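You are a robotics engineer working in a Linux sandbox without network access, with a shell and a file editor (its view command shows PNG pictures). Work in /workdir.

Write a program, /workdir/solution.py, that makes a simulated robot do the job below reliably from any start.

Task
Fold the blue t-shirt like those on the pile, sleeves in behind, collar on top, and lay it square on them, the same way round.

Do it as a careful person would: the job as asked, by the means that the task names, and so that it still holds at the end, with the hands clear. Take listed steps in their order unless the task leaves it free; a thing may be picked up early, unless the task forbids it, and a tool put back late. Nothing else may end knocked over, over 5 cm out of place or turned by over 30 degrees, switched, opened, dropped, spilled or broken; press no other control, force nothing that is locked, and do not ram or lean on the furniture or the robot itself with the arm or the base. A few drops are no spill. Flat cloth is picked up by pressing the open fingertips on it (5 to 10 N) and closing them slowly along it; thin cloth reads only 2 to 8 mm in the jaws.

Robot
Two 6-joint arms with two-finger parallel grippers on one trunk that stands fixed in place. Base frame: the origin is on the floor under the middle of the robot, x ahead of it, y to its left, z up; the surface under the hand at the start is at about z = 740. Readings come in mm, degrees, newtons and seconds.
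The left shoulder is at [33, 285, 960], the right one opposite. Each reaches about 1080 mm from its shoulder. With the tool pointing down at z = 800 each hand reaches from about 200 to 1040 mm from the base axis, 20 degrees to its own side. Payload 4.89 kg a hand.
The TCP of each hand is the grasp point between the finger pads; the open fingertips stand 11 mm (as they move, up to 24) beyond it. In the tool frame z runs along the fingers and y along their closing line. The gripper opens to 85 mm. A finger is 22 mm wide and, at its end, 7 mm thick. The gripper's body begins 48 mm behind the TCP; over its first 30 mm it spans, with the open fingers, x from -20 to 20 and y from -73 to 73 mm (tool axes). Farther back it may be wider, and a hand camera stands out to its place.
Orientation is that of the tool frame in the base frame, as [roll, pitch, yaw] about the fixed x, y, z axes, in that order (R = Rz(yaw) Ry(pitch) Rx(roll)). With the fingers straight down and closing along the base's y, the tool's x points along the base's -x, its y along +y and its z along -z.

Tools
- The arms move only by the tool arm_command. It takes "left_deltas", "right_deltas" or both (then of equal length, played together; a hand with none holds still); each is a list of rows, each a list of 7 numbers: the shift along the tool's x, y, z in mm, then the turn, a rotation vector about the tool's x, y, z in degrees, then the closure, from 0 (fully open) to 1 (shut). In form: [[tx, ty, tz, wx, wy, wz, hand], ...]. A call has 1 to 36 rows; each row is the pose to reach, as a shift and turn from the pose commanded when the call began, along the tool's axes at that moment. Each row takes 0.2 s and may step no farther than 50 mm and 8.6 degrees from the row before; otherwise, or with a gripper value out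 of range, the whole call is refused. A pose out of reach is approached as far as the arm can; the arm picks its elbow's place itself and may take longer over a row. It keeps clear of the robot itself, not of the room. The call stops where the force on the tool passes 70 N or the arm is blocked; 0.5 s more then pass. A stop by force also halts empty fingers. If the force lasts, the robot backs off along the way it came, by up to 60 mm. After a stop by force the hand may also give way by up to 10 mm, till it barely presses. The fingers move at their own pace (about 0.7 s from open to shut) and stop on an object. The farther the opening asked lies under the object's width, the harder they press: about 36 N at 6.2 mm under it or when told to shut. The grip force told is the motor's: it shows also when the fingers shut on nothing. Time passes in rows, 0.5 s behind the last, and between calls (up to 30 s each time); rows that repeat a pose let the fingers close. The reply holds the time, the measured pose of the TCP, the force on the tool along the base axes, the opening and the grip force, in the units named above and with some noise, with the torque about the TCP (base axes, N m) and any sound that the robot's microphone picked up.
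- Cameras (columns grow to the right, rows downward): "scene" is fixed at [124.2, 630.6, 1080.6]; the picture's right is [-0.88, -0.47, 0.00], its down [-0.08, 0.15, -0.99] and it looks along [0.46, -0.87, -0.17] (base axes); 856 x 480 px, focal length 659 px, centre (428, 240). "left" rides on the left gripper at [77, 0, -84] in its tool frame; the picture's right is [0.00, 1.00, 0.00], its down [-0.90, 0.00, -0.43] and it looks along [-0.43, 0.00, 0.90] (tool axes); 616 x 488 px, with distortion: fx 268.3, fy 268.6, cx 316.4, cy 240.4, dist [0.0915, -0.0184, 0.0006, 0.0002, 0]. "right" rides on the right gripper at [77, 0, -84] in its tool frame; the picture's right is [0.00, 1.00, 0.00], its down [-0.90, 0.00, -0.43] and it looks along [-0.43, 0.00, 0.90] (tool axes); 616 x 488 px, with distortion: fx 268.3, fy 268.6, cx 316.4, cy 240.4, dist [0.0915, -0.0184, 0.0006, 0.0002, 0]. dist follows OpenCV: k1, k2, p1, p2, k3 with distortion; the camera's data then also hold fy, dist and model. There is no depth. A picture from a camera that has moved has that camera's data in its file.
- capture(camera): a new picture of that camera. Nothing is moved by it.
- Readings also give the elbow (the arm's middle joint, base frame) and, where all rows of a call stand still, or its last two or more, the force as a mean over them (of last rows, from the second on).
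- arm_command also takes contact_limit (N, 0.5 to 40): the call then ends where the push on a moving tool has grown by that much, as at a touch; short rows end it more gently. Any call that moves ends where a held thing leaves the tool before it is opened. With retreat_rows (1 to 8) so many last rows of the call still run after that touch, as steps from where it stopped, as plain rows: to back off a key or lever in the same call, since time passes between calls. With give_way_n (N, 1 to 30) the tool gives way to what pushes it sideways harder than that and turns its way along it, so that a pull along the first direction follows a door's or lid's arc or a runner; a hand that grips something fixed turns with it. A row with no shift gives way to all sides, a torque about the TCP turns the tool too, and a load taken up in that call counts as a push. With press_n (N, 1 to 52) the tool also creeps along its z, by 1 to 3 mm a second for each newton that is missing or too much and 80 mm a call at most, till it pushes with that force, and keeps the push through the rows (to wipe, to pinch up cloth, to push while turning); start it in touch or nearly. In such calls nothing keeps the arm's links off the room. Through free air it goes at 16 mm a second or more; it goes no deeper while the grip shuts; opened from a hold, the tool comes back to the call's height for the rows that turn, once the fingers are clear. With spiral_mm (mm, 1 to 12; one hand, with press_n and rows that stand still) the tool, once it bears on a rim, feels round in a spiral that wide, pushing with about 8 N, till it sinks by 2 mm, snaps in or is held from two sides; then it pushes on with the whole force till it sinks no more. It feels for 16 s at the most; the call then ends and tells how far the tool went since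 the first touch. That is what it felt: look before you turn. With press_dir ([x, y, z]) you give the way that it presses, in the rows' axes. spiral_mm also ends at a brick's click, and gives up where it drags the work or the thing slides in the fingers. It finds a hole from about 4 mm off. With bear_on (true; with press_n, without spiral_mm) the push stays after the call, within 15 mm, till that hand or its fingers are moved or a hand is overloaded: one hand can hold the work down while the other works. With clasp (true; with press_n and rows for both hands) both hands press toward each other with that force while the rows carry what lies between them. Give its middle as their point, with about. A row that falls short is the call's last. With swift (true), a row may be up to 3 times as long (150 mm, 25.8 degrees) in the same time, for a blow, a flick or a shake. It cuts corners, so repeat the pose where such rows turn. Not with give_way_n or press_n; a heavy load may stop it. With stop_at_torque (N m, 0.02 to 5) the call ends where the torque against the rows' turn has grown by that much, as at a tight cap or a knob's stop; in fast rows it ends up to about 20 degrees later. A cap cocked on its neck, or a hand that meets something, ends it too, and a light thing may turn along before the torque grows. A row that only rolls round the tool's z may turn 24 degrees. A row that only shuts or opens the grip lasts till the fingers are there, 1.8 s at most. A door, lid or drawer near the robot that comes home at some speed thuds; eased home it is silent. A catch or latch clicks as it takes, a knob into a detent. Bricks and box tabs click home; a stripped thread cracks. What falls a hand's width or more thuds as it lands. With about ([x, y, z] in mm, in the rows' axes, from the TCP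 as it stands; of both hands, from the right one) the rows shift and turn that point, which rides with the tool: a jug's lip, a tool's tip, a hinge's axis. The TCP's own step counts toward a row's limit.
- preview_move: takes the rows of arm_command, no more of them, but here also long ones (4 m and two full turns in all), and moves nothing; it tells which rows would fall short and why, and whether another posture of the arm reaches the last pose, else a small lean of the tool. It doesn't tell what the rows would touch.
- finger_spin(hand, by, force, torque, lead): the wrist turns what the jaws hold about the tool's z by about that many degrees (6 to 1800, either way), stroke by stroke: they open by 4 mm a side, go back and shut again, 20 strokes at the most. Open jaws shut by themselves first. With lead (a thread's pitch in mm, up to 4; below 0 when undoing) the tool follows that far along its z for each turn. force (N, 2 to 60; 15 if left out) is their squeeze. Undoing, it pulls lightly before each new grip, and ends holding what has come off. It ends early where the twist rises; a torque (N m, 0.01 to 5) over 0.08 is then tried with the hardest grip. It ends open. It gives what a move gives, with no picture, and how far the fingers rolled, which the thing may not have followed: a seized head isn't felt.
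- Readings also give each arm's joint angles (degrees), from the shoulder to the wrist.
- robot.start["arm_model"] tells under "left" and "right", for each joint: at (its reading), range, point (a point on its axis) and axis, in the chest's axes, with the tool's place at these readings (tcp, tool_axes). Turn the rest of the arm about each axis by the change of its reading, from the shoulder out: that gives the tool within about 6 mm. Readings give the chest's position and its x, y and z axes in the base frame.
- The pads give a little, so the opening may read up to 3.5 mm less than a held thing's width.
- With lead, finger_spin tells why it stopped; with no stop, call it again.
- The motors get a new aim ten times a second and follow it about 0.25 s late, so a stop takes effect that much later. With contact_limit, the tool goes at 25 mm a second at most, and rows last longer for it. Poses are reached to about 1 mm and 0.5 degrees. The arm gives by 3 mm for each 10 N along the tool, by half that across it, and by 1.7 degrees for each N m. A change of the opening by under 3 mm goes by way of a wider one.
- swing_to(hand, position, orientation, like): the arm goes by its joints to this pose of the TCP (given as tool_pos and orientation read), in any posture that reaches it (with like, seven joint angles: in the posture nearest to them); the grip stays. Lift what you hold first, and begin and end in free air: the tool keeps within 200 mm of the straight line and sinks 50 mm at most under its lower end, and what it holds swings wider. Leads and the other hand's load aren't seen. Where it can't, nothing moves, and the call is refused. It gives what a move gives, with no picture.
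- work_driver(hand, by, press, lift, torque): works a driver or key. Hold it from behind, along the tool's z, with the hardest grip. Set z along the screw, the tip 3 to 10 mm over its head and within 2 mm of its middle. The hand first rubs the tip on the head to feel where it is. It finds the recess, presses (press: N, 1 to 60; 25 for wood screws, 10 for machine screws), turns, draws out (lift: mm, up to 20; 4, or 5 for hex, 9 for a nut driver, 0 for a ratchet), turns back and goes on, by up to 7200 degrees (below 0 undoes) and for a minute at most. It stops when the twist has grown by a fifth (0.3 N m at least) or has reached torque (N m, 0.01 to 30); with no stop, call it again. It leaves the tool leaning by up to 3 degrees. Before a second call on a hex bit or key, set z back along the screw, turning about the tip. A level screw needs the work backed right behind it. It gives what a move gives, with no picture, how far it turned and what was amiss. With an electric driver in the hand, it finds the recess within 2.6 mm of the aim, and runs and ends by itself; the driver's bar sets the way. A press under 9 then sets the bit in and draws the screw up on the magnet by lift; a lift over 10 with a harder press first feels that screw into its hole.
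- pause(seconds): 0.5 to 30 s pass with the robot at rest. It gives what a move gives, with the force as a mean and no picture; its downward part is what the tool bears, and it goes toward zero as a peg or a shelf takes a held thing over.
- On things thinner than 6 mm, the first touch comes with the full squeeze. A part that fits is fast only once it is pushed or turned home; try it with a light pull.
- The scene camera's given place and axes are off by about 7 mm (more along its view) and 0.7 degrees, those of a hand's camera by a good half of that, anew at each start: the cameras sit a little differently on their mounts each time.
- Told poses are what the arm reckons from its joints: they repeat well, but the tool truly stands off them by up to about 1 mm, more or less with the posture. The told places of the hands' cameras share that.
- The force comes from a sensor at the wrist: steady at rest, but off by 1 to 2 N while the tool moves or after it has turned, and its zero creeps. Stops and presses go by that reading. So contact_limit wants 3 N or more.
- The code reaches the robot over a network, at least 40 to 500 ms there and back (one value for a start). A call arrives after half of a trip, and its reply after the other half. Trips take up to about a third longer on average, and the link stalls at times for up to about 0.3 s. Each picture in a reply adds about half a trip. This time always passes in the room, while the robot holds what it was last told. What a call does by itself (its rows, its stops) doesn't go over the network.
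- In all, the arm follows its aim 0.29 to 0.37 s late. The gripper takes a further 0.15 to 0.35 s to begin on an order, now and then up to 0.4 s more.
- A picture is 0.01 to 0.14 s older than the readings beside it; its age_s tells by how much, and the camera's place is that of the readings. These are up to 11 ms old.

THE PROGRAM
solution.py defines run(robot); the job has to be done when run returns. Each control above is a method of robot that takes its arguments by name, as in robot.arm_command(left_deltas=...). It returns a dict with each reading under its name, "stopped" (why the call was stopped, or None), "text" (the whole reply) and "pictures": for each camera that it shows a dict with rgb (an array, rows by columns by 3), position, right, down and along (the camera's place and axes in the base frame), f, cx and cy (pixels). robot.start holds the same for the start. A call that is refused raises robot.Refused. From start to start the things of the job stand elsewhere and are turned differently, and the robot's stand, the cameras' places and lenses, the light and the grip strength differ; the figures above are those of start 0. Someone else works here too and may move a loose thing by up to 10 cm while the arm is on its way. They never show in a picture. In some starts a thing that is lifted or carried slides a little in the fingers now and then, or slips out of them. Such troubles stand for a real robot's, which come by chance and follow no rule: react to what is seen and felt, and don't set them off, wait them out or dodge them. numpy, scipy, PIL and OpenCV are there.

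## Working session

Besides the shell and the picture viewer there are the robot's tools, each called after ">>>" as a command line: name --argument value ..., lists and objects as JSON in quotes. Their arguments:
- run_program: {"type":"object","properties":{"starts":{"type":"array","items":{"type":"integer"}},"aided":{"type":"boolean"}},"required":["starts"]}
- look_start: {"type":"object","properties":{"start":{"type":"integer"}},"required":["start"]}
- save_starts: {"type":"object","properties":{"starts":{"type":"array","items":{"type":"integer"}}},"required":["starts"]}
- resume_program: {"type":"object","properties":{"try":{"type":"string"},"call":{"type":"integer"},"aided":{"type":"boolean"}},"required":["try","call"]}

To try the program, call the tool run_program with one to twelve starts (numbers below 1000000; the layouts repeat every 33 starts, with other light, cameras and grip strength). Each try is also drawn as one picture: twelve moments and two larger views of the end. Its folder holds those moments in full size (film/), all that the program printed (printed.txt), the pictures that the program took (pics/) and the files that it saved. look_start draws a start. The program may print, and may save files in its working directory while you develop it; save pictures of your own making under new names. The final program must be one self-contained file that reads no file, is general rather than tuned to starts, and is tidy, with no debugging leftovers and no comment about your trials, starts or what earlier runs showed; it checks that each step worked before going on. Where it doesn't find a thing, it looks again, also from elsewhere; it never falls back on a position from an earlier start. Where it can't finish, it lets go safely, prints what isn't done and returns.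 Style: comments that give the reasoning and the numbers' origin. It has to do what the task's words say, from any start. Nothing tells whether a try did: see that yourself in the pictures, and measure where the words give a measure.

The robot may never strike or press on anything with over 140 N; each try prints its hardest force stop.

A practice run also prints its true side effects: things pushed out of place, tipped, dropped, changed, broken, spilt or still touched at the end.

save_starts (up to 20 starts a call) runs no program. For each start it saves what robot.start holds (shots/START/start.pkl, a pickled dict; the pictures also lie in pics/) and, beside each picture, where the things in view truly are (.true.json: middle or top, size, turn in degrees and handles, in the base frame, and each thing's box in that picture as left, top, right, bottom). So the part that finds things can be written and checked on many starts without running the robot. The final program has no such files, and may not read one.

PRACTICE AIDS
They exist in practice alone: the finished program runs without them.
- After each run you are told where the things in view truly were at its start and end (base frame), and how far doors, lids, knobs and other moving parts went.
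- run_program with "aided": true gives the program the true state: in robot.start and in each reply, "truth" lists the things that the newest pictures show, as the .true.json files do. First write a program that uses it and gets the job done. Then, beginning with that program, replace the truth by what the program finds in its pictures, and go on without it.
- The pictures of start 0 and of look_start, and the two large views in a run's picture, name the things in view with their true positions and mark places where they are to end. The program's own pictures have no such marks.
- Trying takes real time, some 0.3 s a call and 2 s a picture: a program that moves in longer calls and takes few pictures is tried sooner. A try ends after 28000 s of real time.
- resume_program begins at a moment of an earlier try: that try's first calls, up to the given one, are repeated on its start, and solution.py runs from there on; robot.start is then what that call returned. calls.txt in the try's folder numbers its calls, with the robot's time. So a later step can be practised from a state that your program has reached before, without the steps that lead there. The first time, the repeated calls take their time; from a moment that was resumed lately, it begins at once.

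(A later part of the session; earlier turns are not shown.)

View /workdir/tmp/a.png

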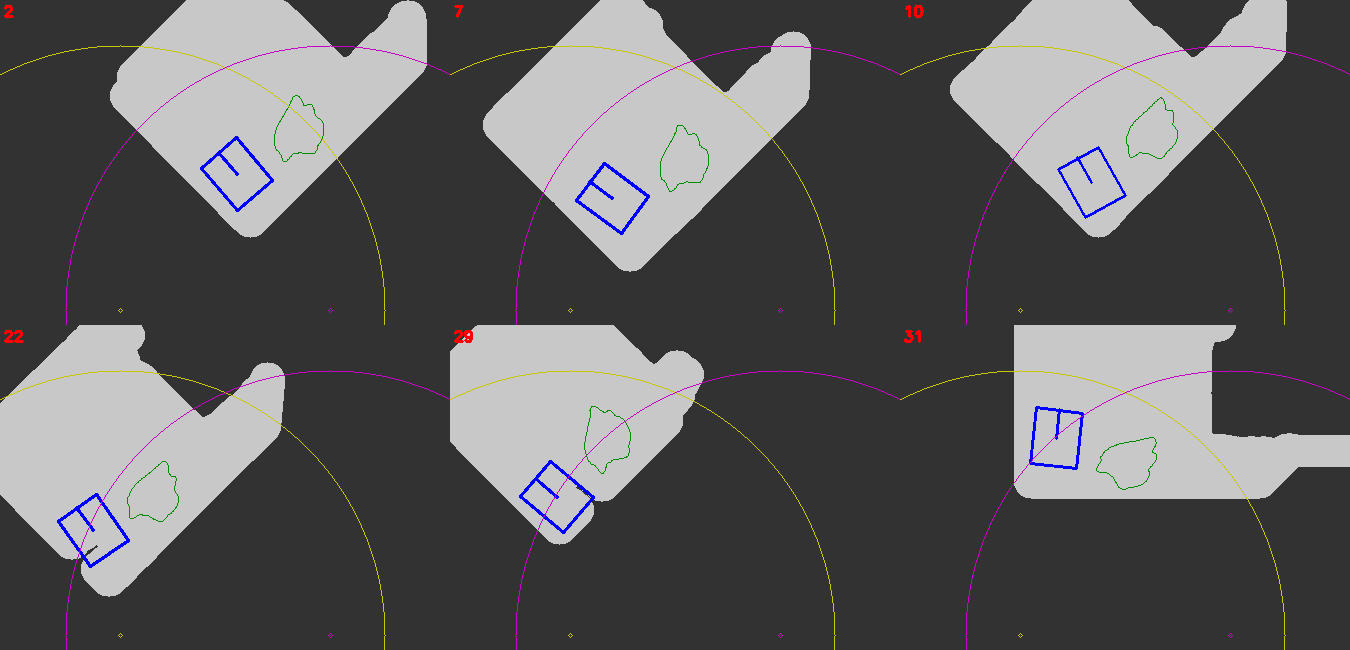

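```bash
cd /workdir/dev; ls; wc -l p*.py; cat p0_head.py p1_arm.py p2_move.py
```

```text
dbg.py
e20.py
e21.py
e22.py
e23.py
e24.py
ecommon.py
ed.py
fake.py
load.py
mk.sh
old
old27
old30
p0_head.py
p1_arm.py
p2_move.py
p3_see.py
p4_scene.py
p5_shirt.py
p6_hold.py
p7_job.py
   80 p0_head.py
   65 p1_arm.py
  236 p2_move.py
  141 p3_see.py
   90 p4_scene.py
   98 p5_shirt.py
  243 p6_hold.py
  440 p7_job.py
 1393 total
from collections import namedtuple
from itertools import combinations, product
from operator import itemgetter

import numpy as np
import cv2
from scipy import ndimage
from scipy.optimize import least_squares
from scipy.spatial import cKDTree
from scipy.spatial.transform import Rotation

HANDS = ("left", "right")
UP = np.array([0.0, 0.0, 1.0])
TABLE = 740.0       # height of the table, from the robot's description
TIP = 24.0          # shut fingertips stand this far beyond the TCP
FULL_OPEN = 85.0
CAMERA = np.array([77.0, 0.0, -84.0])       # a hand's camera, in tool axes from the TCP


def unit(v):
    v = np.asarray(v, float)
    return v / np.maximum(np.linalg.norm(v, axis=-1, keepdims=True), 1e-9)


def heading(degrees):
    return np.stack([np.cos(np.radians(degrees)), np.sin(np.radians(degrees))], -1)


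def bearing(v):
    return float(np.degrees(np.arctan2(v[1], v[0])))


def cross(a, b):
    return a[..., 0] * b[..., 1] - a[..., 1] * b[..., 0]


def wrap(degrees, period=360.0):
    return (degrees + period / 2) % period - period / 2


def at(xy, height):
    """The point so high over the table."""
    return np.array([xy[0], xy[1], TABLE + height])


def mirrored(u, v):
    return np.array([[u, v], [-u, v]], float)


class Axes:
    """A garment's own axes on the table: u across, v from the collar toward the hem."""

    def __init__(self, origin, collar):
        self.origin, self.collar = np.asarray(origin, float), collar
        self.u, self.v = heading(collar + 90), -heading(collar)

    def world(self, uv):
        uv = np.asarray(uv, float)
        return self.origin + uv[..., :1] * self.u + uv[..., 1:] * self.v

    def local(self, xy):
        return (np.asarray(xy, float) - self.origin) @ np.array([self.u, self.v]).T


class Setback(Exception):
    """A step did not work; the hands let go and the job is taken up afresh."""


def tool_frames(yaw, pitch=0.0, roll=0.0):
    """Tool pointing down, its camera side facing away from `yaw`, closing across `yaw`.
    Pitch swings the fingers toward `yaw` and keeps both tips level; roll swings them sideways."""
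    angles = np.stack(np.broadcast_arrays(yaw, -np.asarray(pitch), roll), -1).astype(float)
    return Rotation.from_euler("ZYX", angles, degrees=True).as_matrix() @ np.diag([-1.0, 1.0, -1.0])


def tip_shortfall(opening):
    """Open fingertips end short of shut ones, by 13 mm at full opening: they swing on links."""
    return 13.0 * (max(opening - 10.0, 0.0) / (FULL_OPEN - 10.0)) ** 2


class Arm:
    """Closed-form posture of one arm (elbow up, wrist ahead, as it starts) and balls that cover it."""

    # Balls on the hand, (x, y, z, radius) in tool axes from the TCP: fingers, their links, body,
    # wrist housing, camera, and a boss on the back that stands 52 mm off the axis.
    HAND = np.array([[0, 14, 2, 16], [0, -14, 2, 16], [0, 32, -42, 25], [0, -32, -42, 25],
                     [0, 0, -90, 42], [0, 0, -140, 42], [0, 0, -190, 42], [0, 0, -235, 45],
                     [0, 0, -270, 45], [80, 0, -92, 27], [-33, 14, -88, 24], [-33, -14, -88, 24]], float)
    RADII = np.r_[HAND[:, 3], [45] * 5, [48] * 4, [65] * 4]

    def __init__(self, model):
        point = np.array(model["point"], float) + model["chest"]
        axis = np.array(model["axis"], float)
        self.base = point[0]
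        self.side = -np.sign(axis[0][2])                       # +1 left, -1 right
        in_plane = lambda v: np.linalg.norm(v - (v @ axis[1]) * axis[1])
        self.upper = in_plane(point[3] - point[1])
        self.fore = in_plane(point[4] - point[3])
        self.offset = abs((point[5] - point[0]) @ axis[1])
        self.knuckle = abs((point[6] - point[5]) @ axis[5])
        self.hand = abs((np.array(model["tcp"]) + model["chest"] - point[5]) @ axis[6])

    def posture(self, tip, frames):
        """For fingertips at `tip` and each tool frame: reach to spare (mm), last joint (degrees),
        how squarely the wrist is bent (0 = singular) and the balls' centres."""
        x, z = frames[..., 0], frames[..., 2]
        tcp = tip - TIP * z
        wrist = tcp - self.hand * z
        d = wrist - self.base
        radius = np.maximum(np.hypot(d[:, 0], d[:, 1]), self.offset + 1)
        swing = np.arctan2(d[:, 1], d[:, 0]) + self.side * np.arcsin(self.offset / radius)
        ahead = np.stack([np.cos(swing), np.sin(swing), 0 * swing], -1)
        across = np.cross(UP, ahead)
        out = self.side * across
        knuckle = np.cross(z, across)
        bend = np.linalg.norm(knuckle, axis=-1)
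        knuckle = unit(knuckle)
        inner = wrist - self.knuckle * knuckle
        end = inner + self.offset * out
        span = np.linalg.norm(end - self.base, axis=-1)
        line = (end - self.base) / span[:, None]
        along = np.minimum((span ** 2 + self.upper ** 2 - self.fore ** 2) / (2 * span), self.upper)
        elbow = (self.base + along[:, None] * line
                 + np.sqrt(self.upper ** 2 - along ** 2)[:, None] * np.cross(line, across))
        spin = np.degrees(np.arctan2(np.sum(np.cross(knuckle, x) * z, -1), -np.sum(knuckle * x, -1)))
        links = [inner + 30 * knuckle, inner - 25 * knuckle, end - 70 * out, end - 20 * out, end + 20 * out]
        links += [end + k * (elbow - end) for k in (0.2, 0.4, 0.6, 0.8)]
        links += [elbow] + [elbow + k * (self.base - elbow) - self.offset * out for k in (0, 0.25, 0.5)]
        balls = np.concatenate([tcp[:, None] + self.HAND[:, :3] @ frames.transpose(0, 2, 1),
                                np.stack(links, 1)], 1)
        spare = np.minimum(self.upper + self.fore - span, np.minimum(span - 150, radius - self.offset - 60))
        return spare, self.side * spin, bend, balls


def gaps_between(balls_a, balls_b):
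    """Least clearance between two arms for every pair of their postures."""
    a, b = balls_a.astype("f4"), balls_b.astype("f4")
    centre = a[:, 0].mean(0)
    a, b = (a - centre).reshape(-1, 3), (b - centre).reshape(-1, 3)
    d = np.sqrt(np.maximum((a * a).sum(1)[:, None] + (b * b).sum(1) - 2 * a @ b.T, 0))
    radii = Arm.RADII.astype("f4")
    d = (d.reshape(len(balls_a), len(radii), -1) - radii[:, None]).min(1)
    return (d.reshape(len(balls_a), len(balls_b), -1) - radii).min(2)


class Stop:
    """A waypoint: for each hand a pose [x, y, z, yaw, lean x, lean y] of its fingertips. The lean is
    a wish; `kind` says how far the planner may depart from it. `speed` (mm/s) is for the way there."""

    # (pitch, roll) choices, and the cost of being 30 degrees off the wish. A pinch needs both
    # fingertips on the table, so it allows no roll; hanging cloth hardly cares how the hand leans.
    ANY = np.array([(p, r) for p in range(-84, 85, 12) for r in range(-84, 85, 12) if np.hypot(p, r) < 88], float)
    LEANS = {"pinch": (np.array([(p, 0) for p in range(-60, 61, 4)], float), 2.0),
             "low": (ANY, 1.0), "free": (ANY, 0.15)}

    def __init__(self, poses, kind="free", speed=230.0, name=None):
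        self.poses, self.kind, self.speed, self.name = poses, kind, speed, name
        self.slides = {}        # how the hands shift as they pinch here, one after the other

    def leans(self, pose):
        """The leans to choose from, and what each costs."""
        if self.kind not in self.LEANS:
            return pose[None, 4:], np.zeros(1)
        choices, weight = self.LEANS[self.kind]
        axes = heading(pose[3] + np.array([0, 90]))
        leans = (choices + [0, (self.kind == "pinch") * axes[1] @ pose[4:]]) @ axes
        return leans, weight * ((leans - pose[4:]) ** 2).sum(1) / 900


def leaned(yaw, lean):
    """Tool frame for a yaw and a lean: the horizontal vector (degrees) that the fingers swing along."""
    lean = np.asarray(lean, float)
    tilt = np.stack([lean[..., 1], -lean[..., 0], 0 * lean[..., 0]], -1)
    return Rotation.from_rotvec(tilt, degrees=True).as_matrix() @ tool_frames(yaw)


def rows_for(steps, speed):
    """How many rows these changes of pose take. A row lasts 0.2 s and may turn by up to 8.6 degrees."""
    return np.maximum(np.linalg.norm(steps[..., :3], axis=-1) / (0.2 * speed),
                      (abs(steps[..., 3]) + np.linalg.norm(steps[..., 4:], axis=-1)) / 8.3)


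class Body:
    """Plans and plays the moves of both arms."""

    IMPOSSIBLE = 1000.0

    def __init__(self, robot):
        self.robot = robot
        self.now = robot.start
        chest = np.array(robot.start["chest position"], float)
        self.arms = {h: Arm(dict(robot.start["arm_model"][h], chest=chest)) for h in HANDS}
        self.opening = {h: FULL_OPEN for h in HANDS}
        self.ground = lambda xy: np.full(xy.shape[:-1], TABLE)

    def frame(self, hand):
        return Rotation.from_euler("xyz", self.now[hand + "_orientation"], degrees=True).as_matrix()

    def tip(self, hand):
        return np.array(self.now[hand + "_tool_pos"]) + TIP * self.frame(hand)[:, 2]

    def unwound(self, hand, tip, yaw):
        """The same yaw, counted so that going straight to it never passes the last joint's stop."""
        arm = self.arms[hand]
        ahead = bearing(tip - arm.base) + 12 * arm.side
        return ahead + wrap(yaw - ahead)

    def pose(self, hand):
        frame, tip = self.frame(hand), self.tip(hand)
        lean = unit(frame[:2, 2]) * np.degrees(np.arccos(np.clip(-frame[2, 2], -1, 1)))
        upright = leaned(0, lean).T @ frame
        yaw = np.degrees(np.arctan2(upright[0, 1], upright[0, 0]))
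        joints = self.now[hand + "_joint angles"]
        rough = self.arms[hand].side * (joints[-1] - joints[0])
        return np.r_[tip, rough + wrap(yaw - rough), lean]

    def choices(self, hand, stop, pose, caution=0.0):
        """Cost and covering balls for the best leans of one hand at one waypoint. Plans for cloth that
        is yet to be laid take `caution`: it may come to lie 25 mm off."""
        arm, (leans, cost) = self.arms[hand], stop.leans(pose)
        frames = leaned(pose[3], leans)
        spare, spin, bend, balls = arm.posture(pose[:3], frames)
        if hand in stop.slides:
            spare = np.minimum(spare, arm.posture(pose[:3] + stop.slides[hand], frames)[0])
        rough = arm.side * (pose[3] - bearing(pose[:3] - arm.base)) - 12
        spin = rough + wrap(spin - rough)
        upper = balls[:, 2:-4]
        room = (upper[..., 2] - Arm.RADII[2:-4] - self.ground(upper[..., :2])).min(1)
        post = (np.hypot(balls[..., 0] - arm.base[0], balls[..., 1]) - Arm.RADII - 50).min(1)
        least = 6 if caution or stop.kind == "pinch" else 0
        lack = np.maximum.reduce([least - spare, abs(spin) - 172 + 10 * caution, 100 * (0.3 - bend), 3 - room, -post])
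        cost = (cost + (1 + 6 * caution) * (np.maximum(35 - spare, 0) / 20) ** 2 + (np.maximum(20 - room, 0) / 15) ** 2
                + np.where(lack > 0, self.IMPOSSIBLE + 20 * lack, 0))
        keep = np.argsort(cost)[:32]
        return cost[keep], leans[keep], balls[keep]

    def plan(self, stops, from_here=True, flips=(0, 180)):
        """Choose for each hand which way round its jaws stand, and its lean at every waypoint, so
        that all is in reach and clear (dynamic programming). Gives (cost, [(stop, poses)])."""
        hands, first = list(stops[0].poses), int(from_here)
        stops = [Stop({h: self.pose(h) for h in hands}, "start")] * first + list(stops)
        marks, steps = [0.0], [stops[0]]
        for i, (before, stop) in enumerate(zip(stops, stops[1:])):
            way = max(np.linalg.norm(stop.poses[h][:3] - before.poses[h][:3]) for h in hands)
            # The first leg is cut finer: there the wrists turn far and the hands pass each other.
            parts = int(way // 70) + 4 if before.kind == "start" else int(way // 110) + 1
            marks += [i + k / parts for k in range(1, parts + 1)]
            steps += [Stop(None, "free", stop.speed)] * (parts - 1) + [stop]
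        options = {h: [] for h in hands}
        for h in hands:
            for flip in flips:
                poses = np.array([stop.poses[h] for stop in stops])
                poses[first:, 3] += self.unwound(h, poses[first, :3], poses[first, 3] + flip) - poses[first, 3]
                track = np.column_stack([np.interp(marks, range(len(stops)), column) for column in poses.T])
                options[h].append((track, [self.choices(h, step, pose, 1 - first) for step, pose in zip(steps, track)]))
        best = (np.inf, None)
        bound = lambda pair: sum(c[0][0] for _, table in pair for c in table[first:])
        for pair in sorted(product(*options.values()), key=bound):
            if bound(pair) >= best[0]:
                break
            cost, leans = self.cheapest_leans(steps, [table for _, table in pair], 1 - first)
            cost += sum(np.abs(np.diff(track[:, 3])).sum() for track, _ in pair) / 300
            tracks = {h: np.column_stack([pair[k][0][:, :4], np.array(leans)[:, k]]) for k, h in enumerate(hands)}
            cost += self.IMPOSSIBLE * self.brushing(tracks)
            if cost < best[0]:
                best = (cost, [(step, {h: tracks[h][i] for h in hands}) for i, step in enumerate(steps)][first:])
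        return best

    def brushing(self, tracks):
        """Whether the arms would touch between waypoints that are clear themselves."""
        balls = []
        for hand, track in tracks.items():
            poses = np.concatenate([track[:-1] + part * np.diff(track, axis=0) for part in (0.33, 0.67)])
            balls.append(self.arms[hand].posture(poses[:, :3], leaned(poses[:, 3], poses[:, 4:]))[3])
        return gaps_between(*balls).diagonal().min() < 2

    def cheapest_leans(self, steps, tables, caution):
        total, back, previous = 0.0, [], None
        for i, step in enumerate(steps):
            first = tables[0][i]
            second = tables[1][i] if len(tables) == 2 else (np.zeros(1), np.zeros((1, 2)), None)
            cost = first[0][:, None] + second[0]
            if second[2] is not None:
                slides = np.cumsum([np.zeros(3)] + [s * slide for s, slide in zip((1, -1), step.slides.values())], 0)
                gap = np.min([gaps_between(first[2] + slide, second[2]) for slide in slides], 0) - 6 * caution
                cost = (cost + (np.maximum(35 - gap, 0) / 20) ** 2 + (np.clip(16 - gap, 0, 20) / 3) ** 2
                        + self.IMPOSSIBLE * (gap < 8))
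            if step.kind == "start":
                cost = 0 * cost
            if previous is not None:
                change = [((old[:, None] - new[1]) ** 2).sum(2) / 1200 for old, new in zip(previous, (first, second))]
                half = total[:, None, :] + change[0][:, :, None]
                whole = half.min(0)[:, :, None] + change[1]
                back.append((half.argmin(0), whole.argmin(1)))
                total = whole.min(1)
            total = total + cost
            previous = (first[1], second[1])
        picks = [np.unravel_index(total.argmin(), total.shape)]
        for from_first, from_second in back[::-1]:
            b = from_second[picks[0]]
            picks.insert(0, (from_first[picks[0][0], b], b))
        return total.min(), [[table[i][1][pick[k]] for k, table in enumerate(tables)] for i, pick in enumerate(picks)]

    def command(self, tracks, **options):
        """One call: for each hand a list of poses, at the opening last set for it."""
        rows = {}
        for hand, poses in tracks.items():
            origin, axes = np.array(self.now[hand + "_tool_pos"]), self.frame(hand)
            rows[hand + "_deltas"], pose = [], self.pose(hand)
            for aim in poses:
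                step = aim - pose
                step[3] = wrap(step[3])
                pose = pose + step / max(1.0, rows_for(step, 230.0))     # a hand that fell short catches up
                frame = leaned(pose[3], pose[4:])
                shift = axes.T @ (pose[:3] - TIP * frame[:, 2] - origin)
                turn = Rotation.from_matrix(axes.T @ frame).as_rotvec(degrees=True)
                rows[hand + "_deltas"].append([*map(float, shift), *map(float, turn), self.closure(hand)])
        self.now = self.robot.arm_command(**rows, **options)

    def closure(self, hand):
        return float(np.clip(1 - self.opening[hand] / FULL_OPEN, 0, 1))

    def play(self, route, until=None, **options):
        """Follow a planned route up to the waypoint of that name, and take that part off it."""
        part = []
        while route and not (part and until and part[-1][0].name == until):
            part.append(route.pop(0))
        hands = list(part[0][1])
        knots = {h: np.array([self.pose(h)] + [poses[h] for _, poses in part]) for h in hands}
        speeds = np.array([stop.speed for stop, _ in part])
        spans = np.max([rows_for(np.diff(knots[h], axis=0), speeds) for h in hands], axis=0, initial=0.05)
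        clock = np.r_[0, np.cumsum(spans)]
        # Shorter first and last rows keep hanging cloth from swinging.
        count = int(np.ceil(clock[-1] + 1.0))
        pace = np.ones(count)
        pace[[0, -1]] = 0.5
        times = np.cumsum(pace) * clock[-1] / pace.sum()
        tracks = {h: np.column_stack([np.interp(times, clock, column) for column in knots[h].T]) for h in hands}
        begin = 0
        while begin < count:
            end = min(begin + 36, count)
            for h in hands:       # a rotation vector cannot tell half a turn or more
                far = np.flatnonzero(np.abs(tracks[h][begin:end, 3:] - tracks[h][begin, 3:]).sum(1) > 165)
                end = begin + far[0] if len(far) else end
            self.command({h: tracks[h][begin:end] for h in hands}, **options)
            # A row that is a little out of reach ends the call; the rest is still good.
            off = np.max([np.linalg.norm((tracks[h][begin:end] - self.pose(h)) * [1, 1, 1, 0, 1, 1], axis=1)
                          + abs(wrap(tracks[h][begin:end, 3] - self.pose(h)[3])) for h in hands], 0)
            if self.now["stopped"] or off.min() > 20:
                return False
            begin = end if off[-1] < 10 else begin + off.argmin() + 1
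        return True

    def grip(self, openings, rows=1, shifts=None, **options):
        """Move the fingers in so many equal steps, while the hands make the given shifts (base axes)."""
        deltas = {}
        for hand, opening in openings.items():
            before = np.r_[np.zeros(6), self.closure(hand)]
            self.opening[hand] = opening
            shift = self.frame(hand).T @ shifts[hand] if shifts else np.zeros(3)
            deltas[hand + "_deltas"] = np.linspace(before, np.r_[shift, 0, 0, 0, self.closure(hand)], rows + 1)[1:].tolist()
        self.now = self.robot.arm_command(**deltas, **options)

    def viewpoint(self, hand, target, distance, yaw, aside):
        """Pose that has `target` in the middle of the finger-free part of the picture, from as
        nearly above `target + aside` as the arm reaches."""
        arm = self.arms[hand]
        home = unit(arm.base[:2] - target[:2])
        best = (np.inf, None)
        for slant in range(-24, 60, 4):
            ray = unit(np.r_[-aside / distance - np.tan(np.radians(slant)) * home, -1])
            # That middle lies 10 degrees off the fingers' direction.
            lean = unit(ray[:2]) * np.degrees(np.arccos(-ray[2])) - 10 * heading(yaw)
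            tip = target - distance * ray - leaned(yaw, lean) @ (CAMERA - [0, 0, TIP])
            pose = np.r_[tip, self.unwound(hand, tip, yaw), lean]
            cost = self.choices(hand, Stop(None, "fixed"), pose)[0][0] + abs(slant) / 8
            if cost < best[0]:
                best = (cost, pose)
        return best[1]
```

```bash
cd /workdir/dev; cat p3_see.py p4_scene.py
```

```text
class Patch:
    """A square-pixel map of part of a level plane; rows run along x, columns along y."""

    def __init__(self, centre, half, step):
        self.step, self.origin = step, np.asarray(centre[:2], float) - half
        ticks = np.arange(0, 2 * half, step)
        self.xy = np.stack(np.meshgrid(ticks, ticks, indexing="ij"), -1) + self.origin

    def sample(self, image, xy):
        index = np.clip(np.rint((xy - self.origin) / self.step).astype(int), 0, len(image) - 1)
        return image[index[..., 0], index[..., 1]]

    def outline(self, mask, spacing=4.0):
        """The largest blob's outline, anticlockwise, as evenly spaced points."""
        contours = cv2.findContours(mask.astype("u1"), cv2.RETR_EXTERNAL, cv2.CHAIN_APPROX_NONE)[0]
        points = max(contours, key=cv2.contourArea)[:, 0, ::-1] * self.step + self.origin
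        return resample(ndimage.gaussian_filter1d(points, 1.0, axis=0, mode="wrap"), spacing)

    def fill(self, outline):
        mask = np.zeros(self.xy.shape[:2], "u1")
        corners = np.rint((outline - self.origin)[:, ::-1] / self.step).astype("i4")
        return cv2.fillPoly(mask, [corners], 1) > 0


def area_of(outline):
    return 0.5 * cross(outline, np.roll(outline, -1, 0)).sum()


def resample(outline, spacing):
    outline = outline if area_of(outline) > 0 else outline[::-1]
    ring = np.vstack([outline, outline[:1]])
    length = np.r_[0, np.cumsum(np.linalg.norm(np.diff(ring, axis=0), axis=1))]
    ticks = np.linspace(0, length[-1], max(int(length[-1] / spacing), 8), endpoint=False)
    return np.column_stack([np.interp(ticks, length, column) for column in ring.T])


class View:
    """One picture with its camera's place."""

    def __init__(self, picture, camera, correction=np.zeros(6)):
        self.camera, self.rgb = camera, np.asarray(picture["rgb"], "u1")
        self.told = (np.array(picture["position"], float),
                     np.column_stack([picture[k] for k in ("right", "down", "along")]))
        self.position, self.axes = self.corrected(correction)
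        self.lens = np.array([[picture["f"], 0, picture["cx"]],
                              [0, picture.get("fy", picture["f"]), picture["cy"]], [0, 0, 1]], float)
        self.distortion = np.array(picture.get("dist", np.zeros(5)), float)
        self.clear = self.unhidden()

    def corrected(self, correction):
        """Place and axes after a small shift (mm) and turn (degrees) in the camera's own axes."""
        position, axes = self.told
        return position + axes @ correction[:3], axes @ Rotation.from_rotvec(correction[3:], degrees=True).as_matrix()

    def unhidden(self):
        """Pixels that the hand's own fingers leave free: these are dark and rise from the lower edge,
        to no higher than the picture's middle."""
        bright = cv2.GaussianBlur(self.rgb, (0, 0), 1.5).max(2)
        dark = bright < 0.55 * np.percentile(bright, 80)
        dark[:len(dark) // 2 + 10] = False
        dark = cv2.morphologyEx(dark.astype("u1"), cv2.MORPH_CLOSE, np.ones((15, 15), "u1"))
        labels = ndimage.label(dark)[0]
        fingers = np.isin(labels, labels[-1][labels[-1] > 0])
        return cv2.dilate(fingers.astype("u1"), np.ones((19, 19), "u1")) == 0

    def pixels(self, points):
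        local = (points - self.position) @ self.axes
        x, y = np.moveaxis(local[..., :2] / np.maximum(local[..., 2:], 1.0), -1, 0)
        k1, k2, p1, p2, k3 = self.distortion
        r2 = np.minimum(x * x + y * y, 3.0)       # the lens model turns back far outside the picture
        gain = 1 + r2 * (k1 + r2 * (k2 + r2 * k3))
        u = self.lens[0, 0] * (x * gain + 2 * p1 * x * y + p2 * (r2 + 2 * x * x)) + self.lens[0, 2]
        v = self.lens[1, 1] * (y * gain + 2 * p2 * x * y + p1 * (r2 + 2 * y * y)) + self.lens[1, 2]
        return np.where(r2 < 3.0, u, -99).astype("f4"), np.where(r2 < 3.0, v, -99).astype("f4")

    def hide(self, points):
        """Leave out the pixels covered by the convex body with these corners."""
        u, v = self.pixels(points)
        corners = np.column_stack([u, v])[u != -99]
        if len(corners) > 2:
            self.clear &= cv2.fillConvexPoly(np.zeros(self.clear.shape, "u1"), cv2.convexHull(corners.astype("i4")), 1) == 0

    def from_above(self, patch, height):
        """The picture laid onto the plane so high over the table, and where it covers that plane."""
        u, v = self.pixels(np.dstack([patch.xy, np.full(patch.xy.shape[:2], TABLE + height)]))
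        seen = cv2.remap(self.clear.astype("f4"), u, v, cv2.INTER_LINEAR) > 0.99
        return cv2.remap(self.rgb, u, v, cv2.INTER_LINEAR), seen

    def colours(self, patch, height):
        """Masks of the patch: seen, blue cloth, bare table, and not blue but bright (print).
        The table is grey, so its colour tells each picture's cast and exposure."""
        image, seen = self.from_above(patch, height)
        log = np.log(cv2.GaussianBlur(image.astype("f4"), (0, 0), 0.8) + 12)
        blue, green, light = log[..., 2] - log[..., 0], log[..., 1] - log[..., ::2].mean(2), log.mean(2)
        grey = seen & (abs(blue) < 0.25) & (abs(green) < 0.1) & (light > np.log(85))
        if grey.sum() > 200:
            blue, green, light = (c - np.median(c[grey]) for c in (blue, green, light))
        else:
            light = light - np.log(170)
        glaring = (image[..., 2] > 250) & (image[..., 0] < 225)     # overexposed, the cloth turns pale cyan
        cloth = seen & np.where(glaring, (blue > 0.17) & (green < 0.7 * blue), (blue > 0.26) & (green < 0.42 * blue))
        table = seen & (abs(blue) < 0.1) & (abs(green) < 0.055) & (light > -0.55) & (light < 0.3)
        return seen, cloth, table, seen & ~cloth & (blue < 0.26) & (light > -0.15)


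def landmarks(view, patch):
    """SIFT features of the view from above, which looks alike from any pose, with their rays."""
    image, seen = view.from_above(patch, 20.0)
    grey = cv2.createCLAHE(2.0).apply(image[..., 0])
    mask = cv2.erode(seen.astype("u1"), np.ones((11, 11), "u1"))
    keys, codes = cv2.SIFT_create(900, contrastThreshold=0.025, enable_precise_upscale=True).detectAndCompute(grey, mask)
    xy = np.array([k.pt[::-1] for k in keys]).reshape(-1, 2) * patch.step + patch.origin
    rays = unit(np.column_stack([xy, np.full(len(xy), TABLE + 20.0)]) - view.position) @ view.axes
    return xy, rays, codes


def calibrate(views, centre):
    """The hand cameras sit about 4 mm and 0.4 degrees off their told places, which is 6 mm on the
    table. Find the corrections that make the rays to the same landmark meet."""
    patch = Patch(centre, 640, 1.6)
    marks = [landmarks(view, patch) for view in views]
    pairs = []
    for a, b in combinations(range(len(views)), 2):
        if min(len(marks[a][0]), len(marks[b][0])) < 2:
            continue
        found = cv2.BFMatcher().knnMatch(marks[a][2], marks[b][2], k=2)
        i, j = np.array([(m.queryIdx, m.trainIdx) for m, n in found if m.distance < 0.75 * n.distance], int).reshape(-1, 2).T
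        near = np.linalg.norm(marks[a][0][i] - marks[b][0][j], axis=1) < 90
        pairs.append((a, b, marks[a][1][i[near]], marks[b][1][j[near]]))

    def misses(x):
        places = [view.corrected(x.reshape(2, 6)[HANDS.index(view.camera)]) for view in views]
        gaps = [unit(np.cross(ra @ places[a][1].T, rb @ places[b][1].T)) @ (places[a][0] - places[b][0])
                for a, b, ra, rb in pairs]
        gaps = np.concatenate([[0.0], *gaps])
        # False matches count little (Cauchy, 1 mm); the told places count by their stated errors.
        return np.r_[np.sign(gaps) * np.sqrt(np.log1p(gaps ** 2)), x / np.tile([2.5] * 3 + [0.25] * 3, 2)]

    return dict(zip(HANDS, least_squares(misses, np.zeros(12), max_nfev=40).x.reshape(2, 6)))


def disc(radius):
    return cv2.getStructuringElement(cv2.MORPH_ELLIPSE, (2 * int(radius) + 1,) * 2)


def opened(mask, radius):
    return cv2.morphologyEx(mask.astype("u1"), cv2.MORPH_OPEN, disc(radius)) > 0


def closed(mask, radius):
    return cv2.morphologyEx(mask.astype("u1"), cv2.MORPH_CLOSE, disc(radius)) > 0


def blobs(mask, least):
    labels, count = ndimage.label(mask)
    return [labels == k for k in np.flatnonzero(np.bincount(labels.ravel()) >= least) if k]


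def silhouette(views, patch, height):
    """Where the plane at this height cuts through garments: the cells that (nearly) every view
    that sees them shows as cloth or as print enclosed by cloth. Also the print, and what was seen."""
    seen, cloth, white = (np.zeros(patch.xy.shape[:2]) for _ in range(3))
    for view in views:
        sees, blue, _, bright = view.colours(patch, height)
        solid = sees & ~np.any(blobs(opened(sees & ~blue, 1), 14000 / patch.step ** 2), axis=0)
        seen, cloth, white = seen + sees, cloth + solid, white + (solid & bright)
    return (cloth > 0.8 * seen), (white > 0.5 * seen), seen > 0


def fit_box(outline, angle):
    """The box around an outline, turned like the rectangle that best follows its sides (rounded
    corners and lumps count little there). Gives its axes, from its middle, and (width, length)."""
    def misses(x):
        return (np.abs(Axes(x[:2], x[2]).local(outline)) - x[3:] / 2).max(1)

    guess = np.r_[outline.mean(0), angle, 0.95 * np.ptp(Axes((0, 0), angle).local(outline), axis=0)]
    axes = Axes((0, 0), least_squares(misses, guess, loss="soft_l1", f_scale=2.0).x[2])
    u, v = axes.local(outline).T
    bounds = np.array([np.percentile(u, [5, 95]), [v.min(), v.max()]])
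    return Axes(axes.world(bounds.mean(1)), axes.collar), np.ptp(bounds, axis=1)


class Folded:
    """The top of a stack of folded shirts: middle, the way the collar points, size, height, print."""

    def __init__(self, views, near):
        patch = Patch(near, 200, 2.0)
        inner = np.linalg.norm(patch.xy - near, axis=-1) < 110
        self.height = min(range(10, 130, 3), key=lambda height: self.disagreement(views, near, height))
        # The rounded edges lie about 10 mm lower than the top.
        cloth = opened(silhouette(views, patch, self.height - 10)[0], 2)
        cloth = max(blobs(cloth, 1), key=lambda blob: (blob & inner).sum())
        self.outline = patch.outline(cloth)
        _, sides, angle = cv2.minAreaRect(self.outline.astype("f4"))
        axes, self.size = fit_box(self.outline, angle + 90 * (sides[1] > sides[0]))
        self.fullness = area_of(self.outline) / self.size.prod()
        # The print is on the chest, so the collar is at the other end.
        self.print = patch.xy[cloth & silhouette(views, patch, self.height)[1]]
        self.axes = Axes(axes.origin, wrap(axes.collar + 180 * (axes.local(self.print)[:, 1].sum() < 0)))

    @staticmethod
    def disagreement(views, near, height):
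        """Laid onto the plane of the top shirt, all views show its print in the same place."""
        patch = Patch(near, 100, 3.0)
        layers = [view.colours(patch, height) for view in views]
        seen, white = sum(layer[0].astype(float) for layer in layers), sum(layer[3].astype(float) for layer in layers)
        return (white * (seen - white)).sum() / max((white * (seen - 1)).sum(), 1)

    def corners(self, margin=0.0):
        signs = np.array([[1, 1], [1, -1], [-1, -1], [-1, 1]])
        return self.axes.world(signs * (self.size / 2 + margin))


def find_pile(views, patch):
    """Of the blue things, the pile is the rectangle with a print on it."""
    cloth = opened(silhouette(views, patch, 45.0)[0], 40 / patch.step)
    stacks = [Folded(views, patch.xy[blob].mean(0)) for blob in blobs(cloth, 15000 / patch.step ** 2)]
    stacks = [s for s in stacks if s.fullness > 0.82 and len(s.print) > 300]
    return max(stacks, key=lambda s: s.fullness, default=None)


def table_top(views, patch, inside):
    """The stretch of table, bare or under cloth, around a point that is known to be on it."""
    layers = [view.colours(patch, 0.0) for view in views]
    seen = sum(layer[0].astype(int) for layer in layers)
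    top = sum((layer[1] | layer[2]).astype(int) for layer in layers) > 0.5 * seen
    top = opened(closed(top | silhouette(views, patch, 0.0)[0], 6 / patch.step), 70 / patch.step)
    labels = ndimage.label(top)[0]
    return top & (labels == patch.sample(labels, inside))
```

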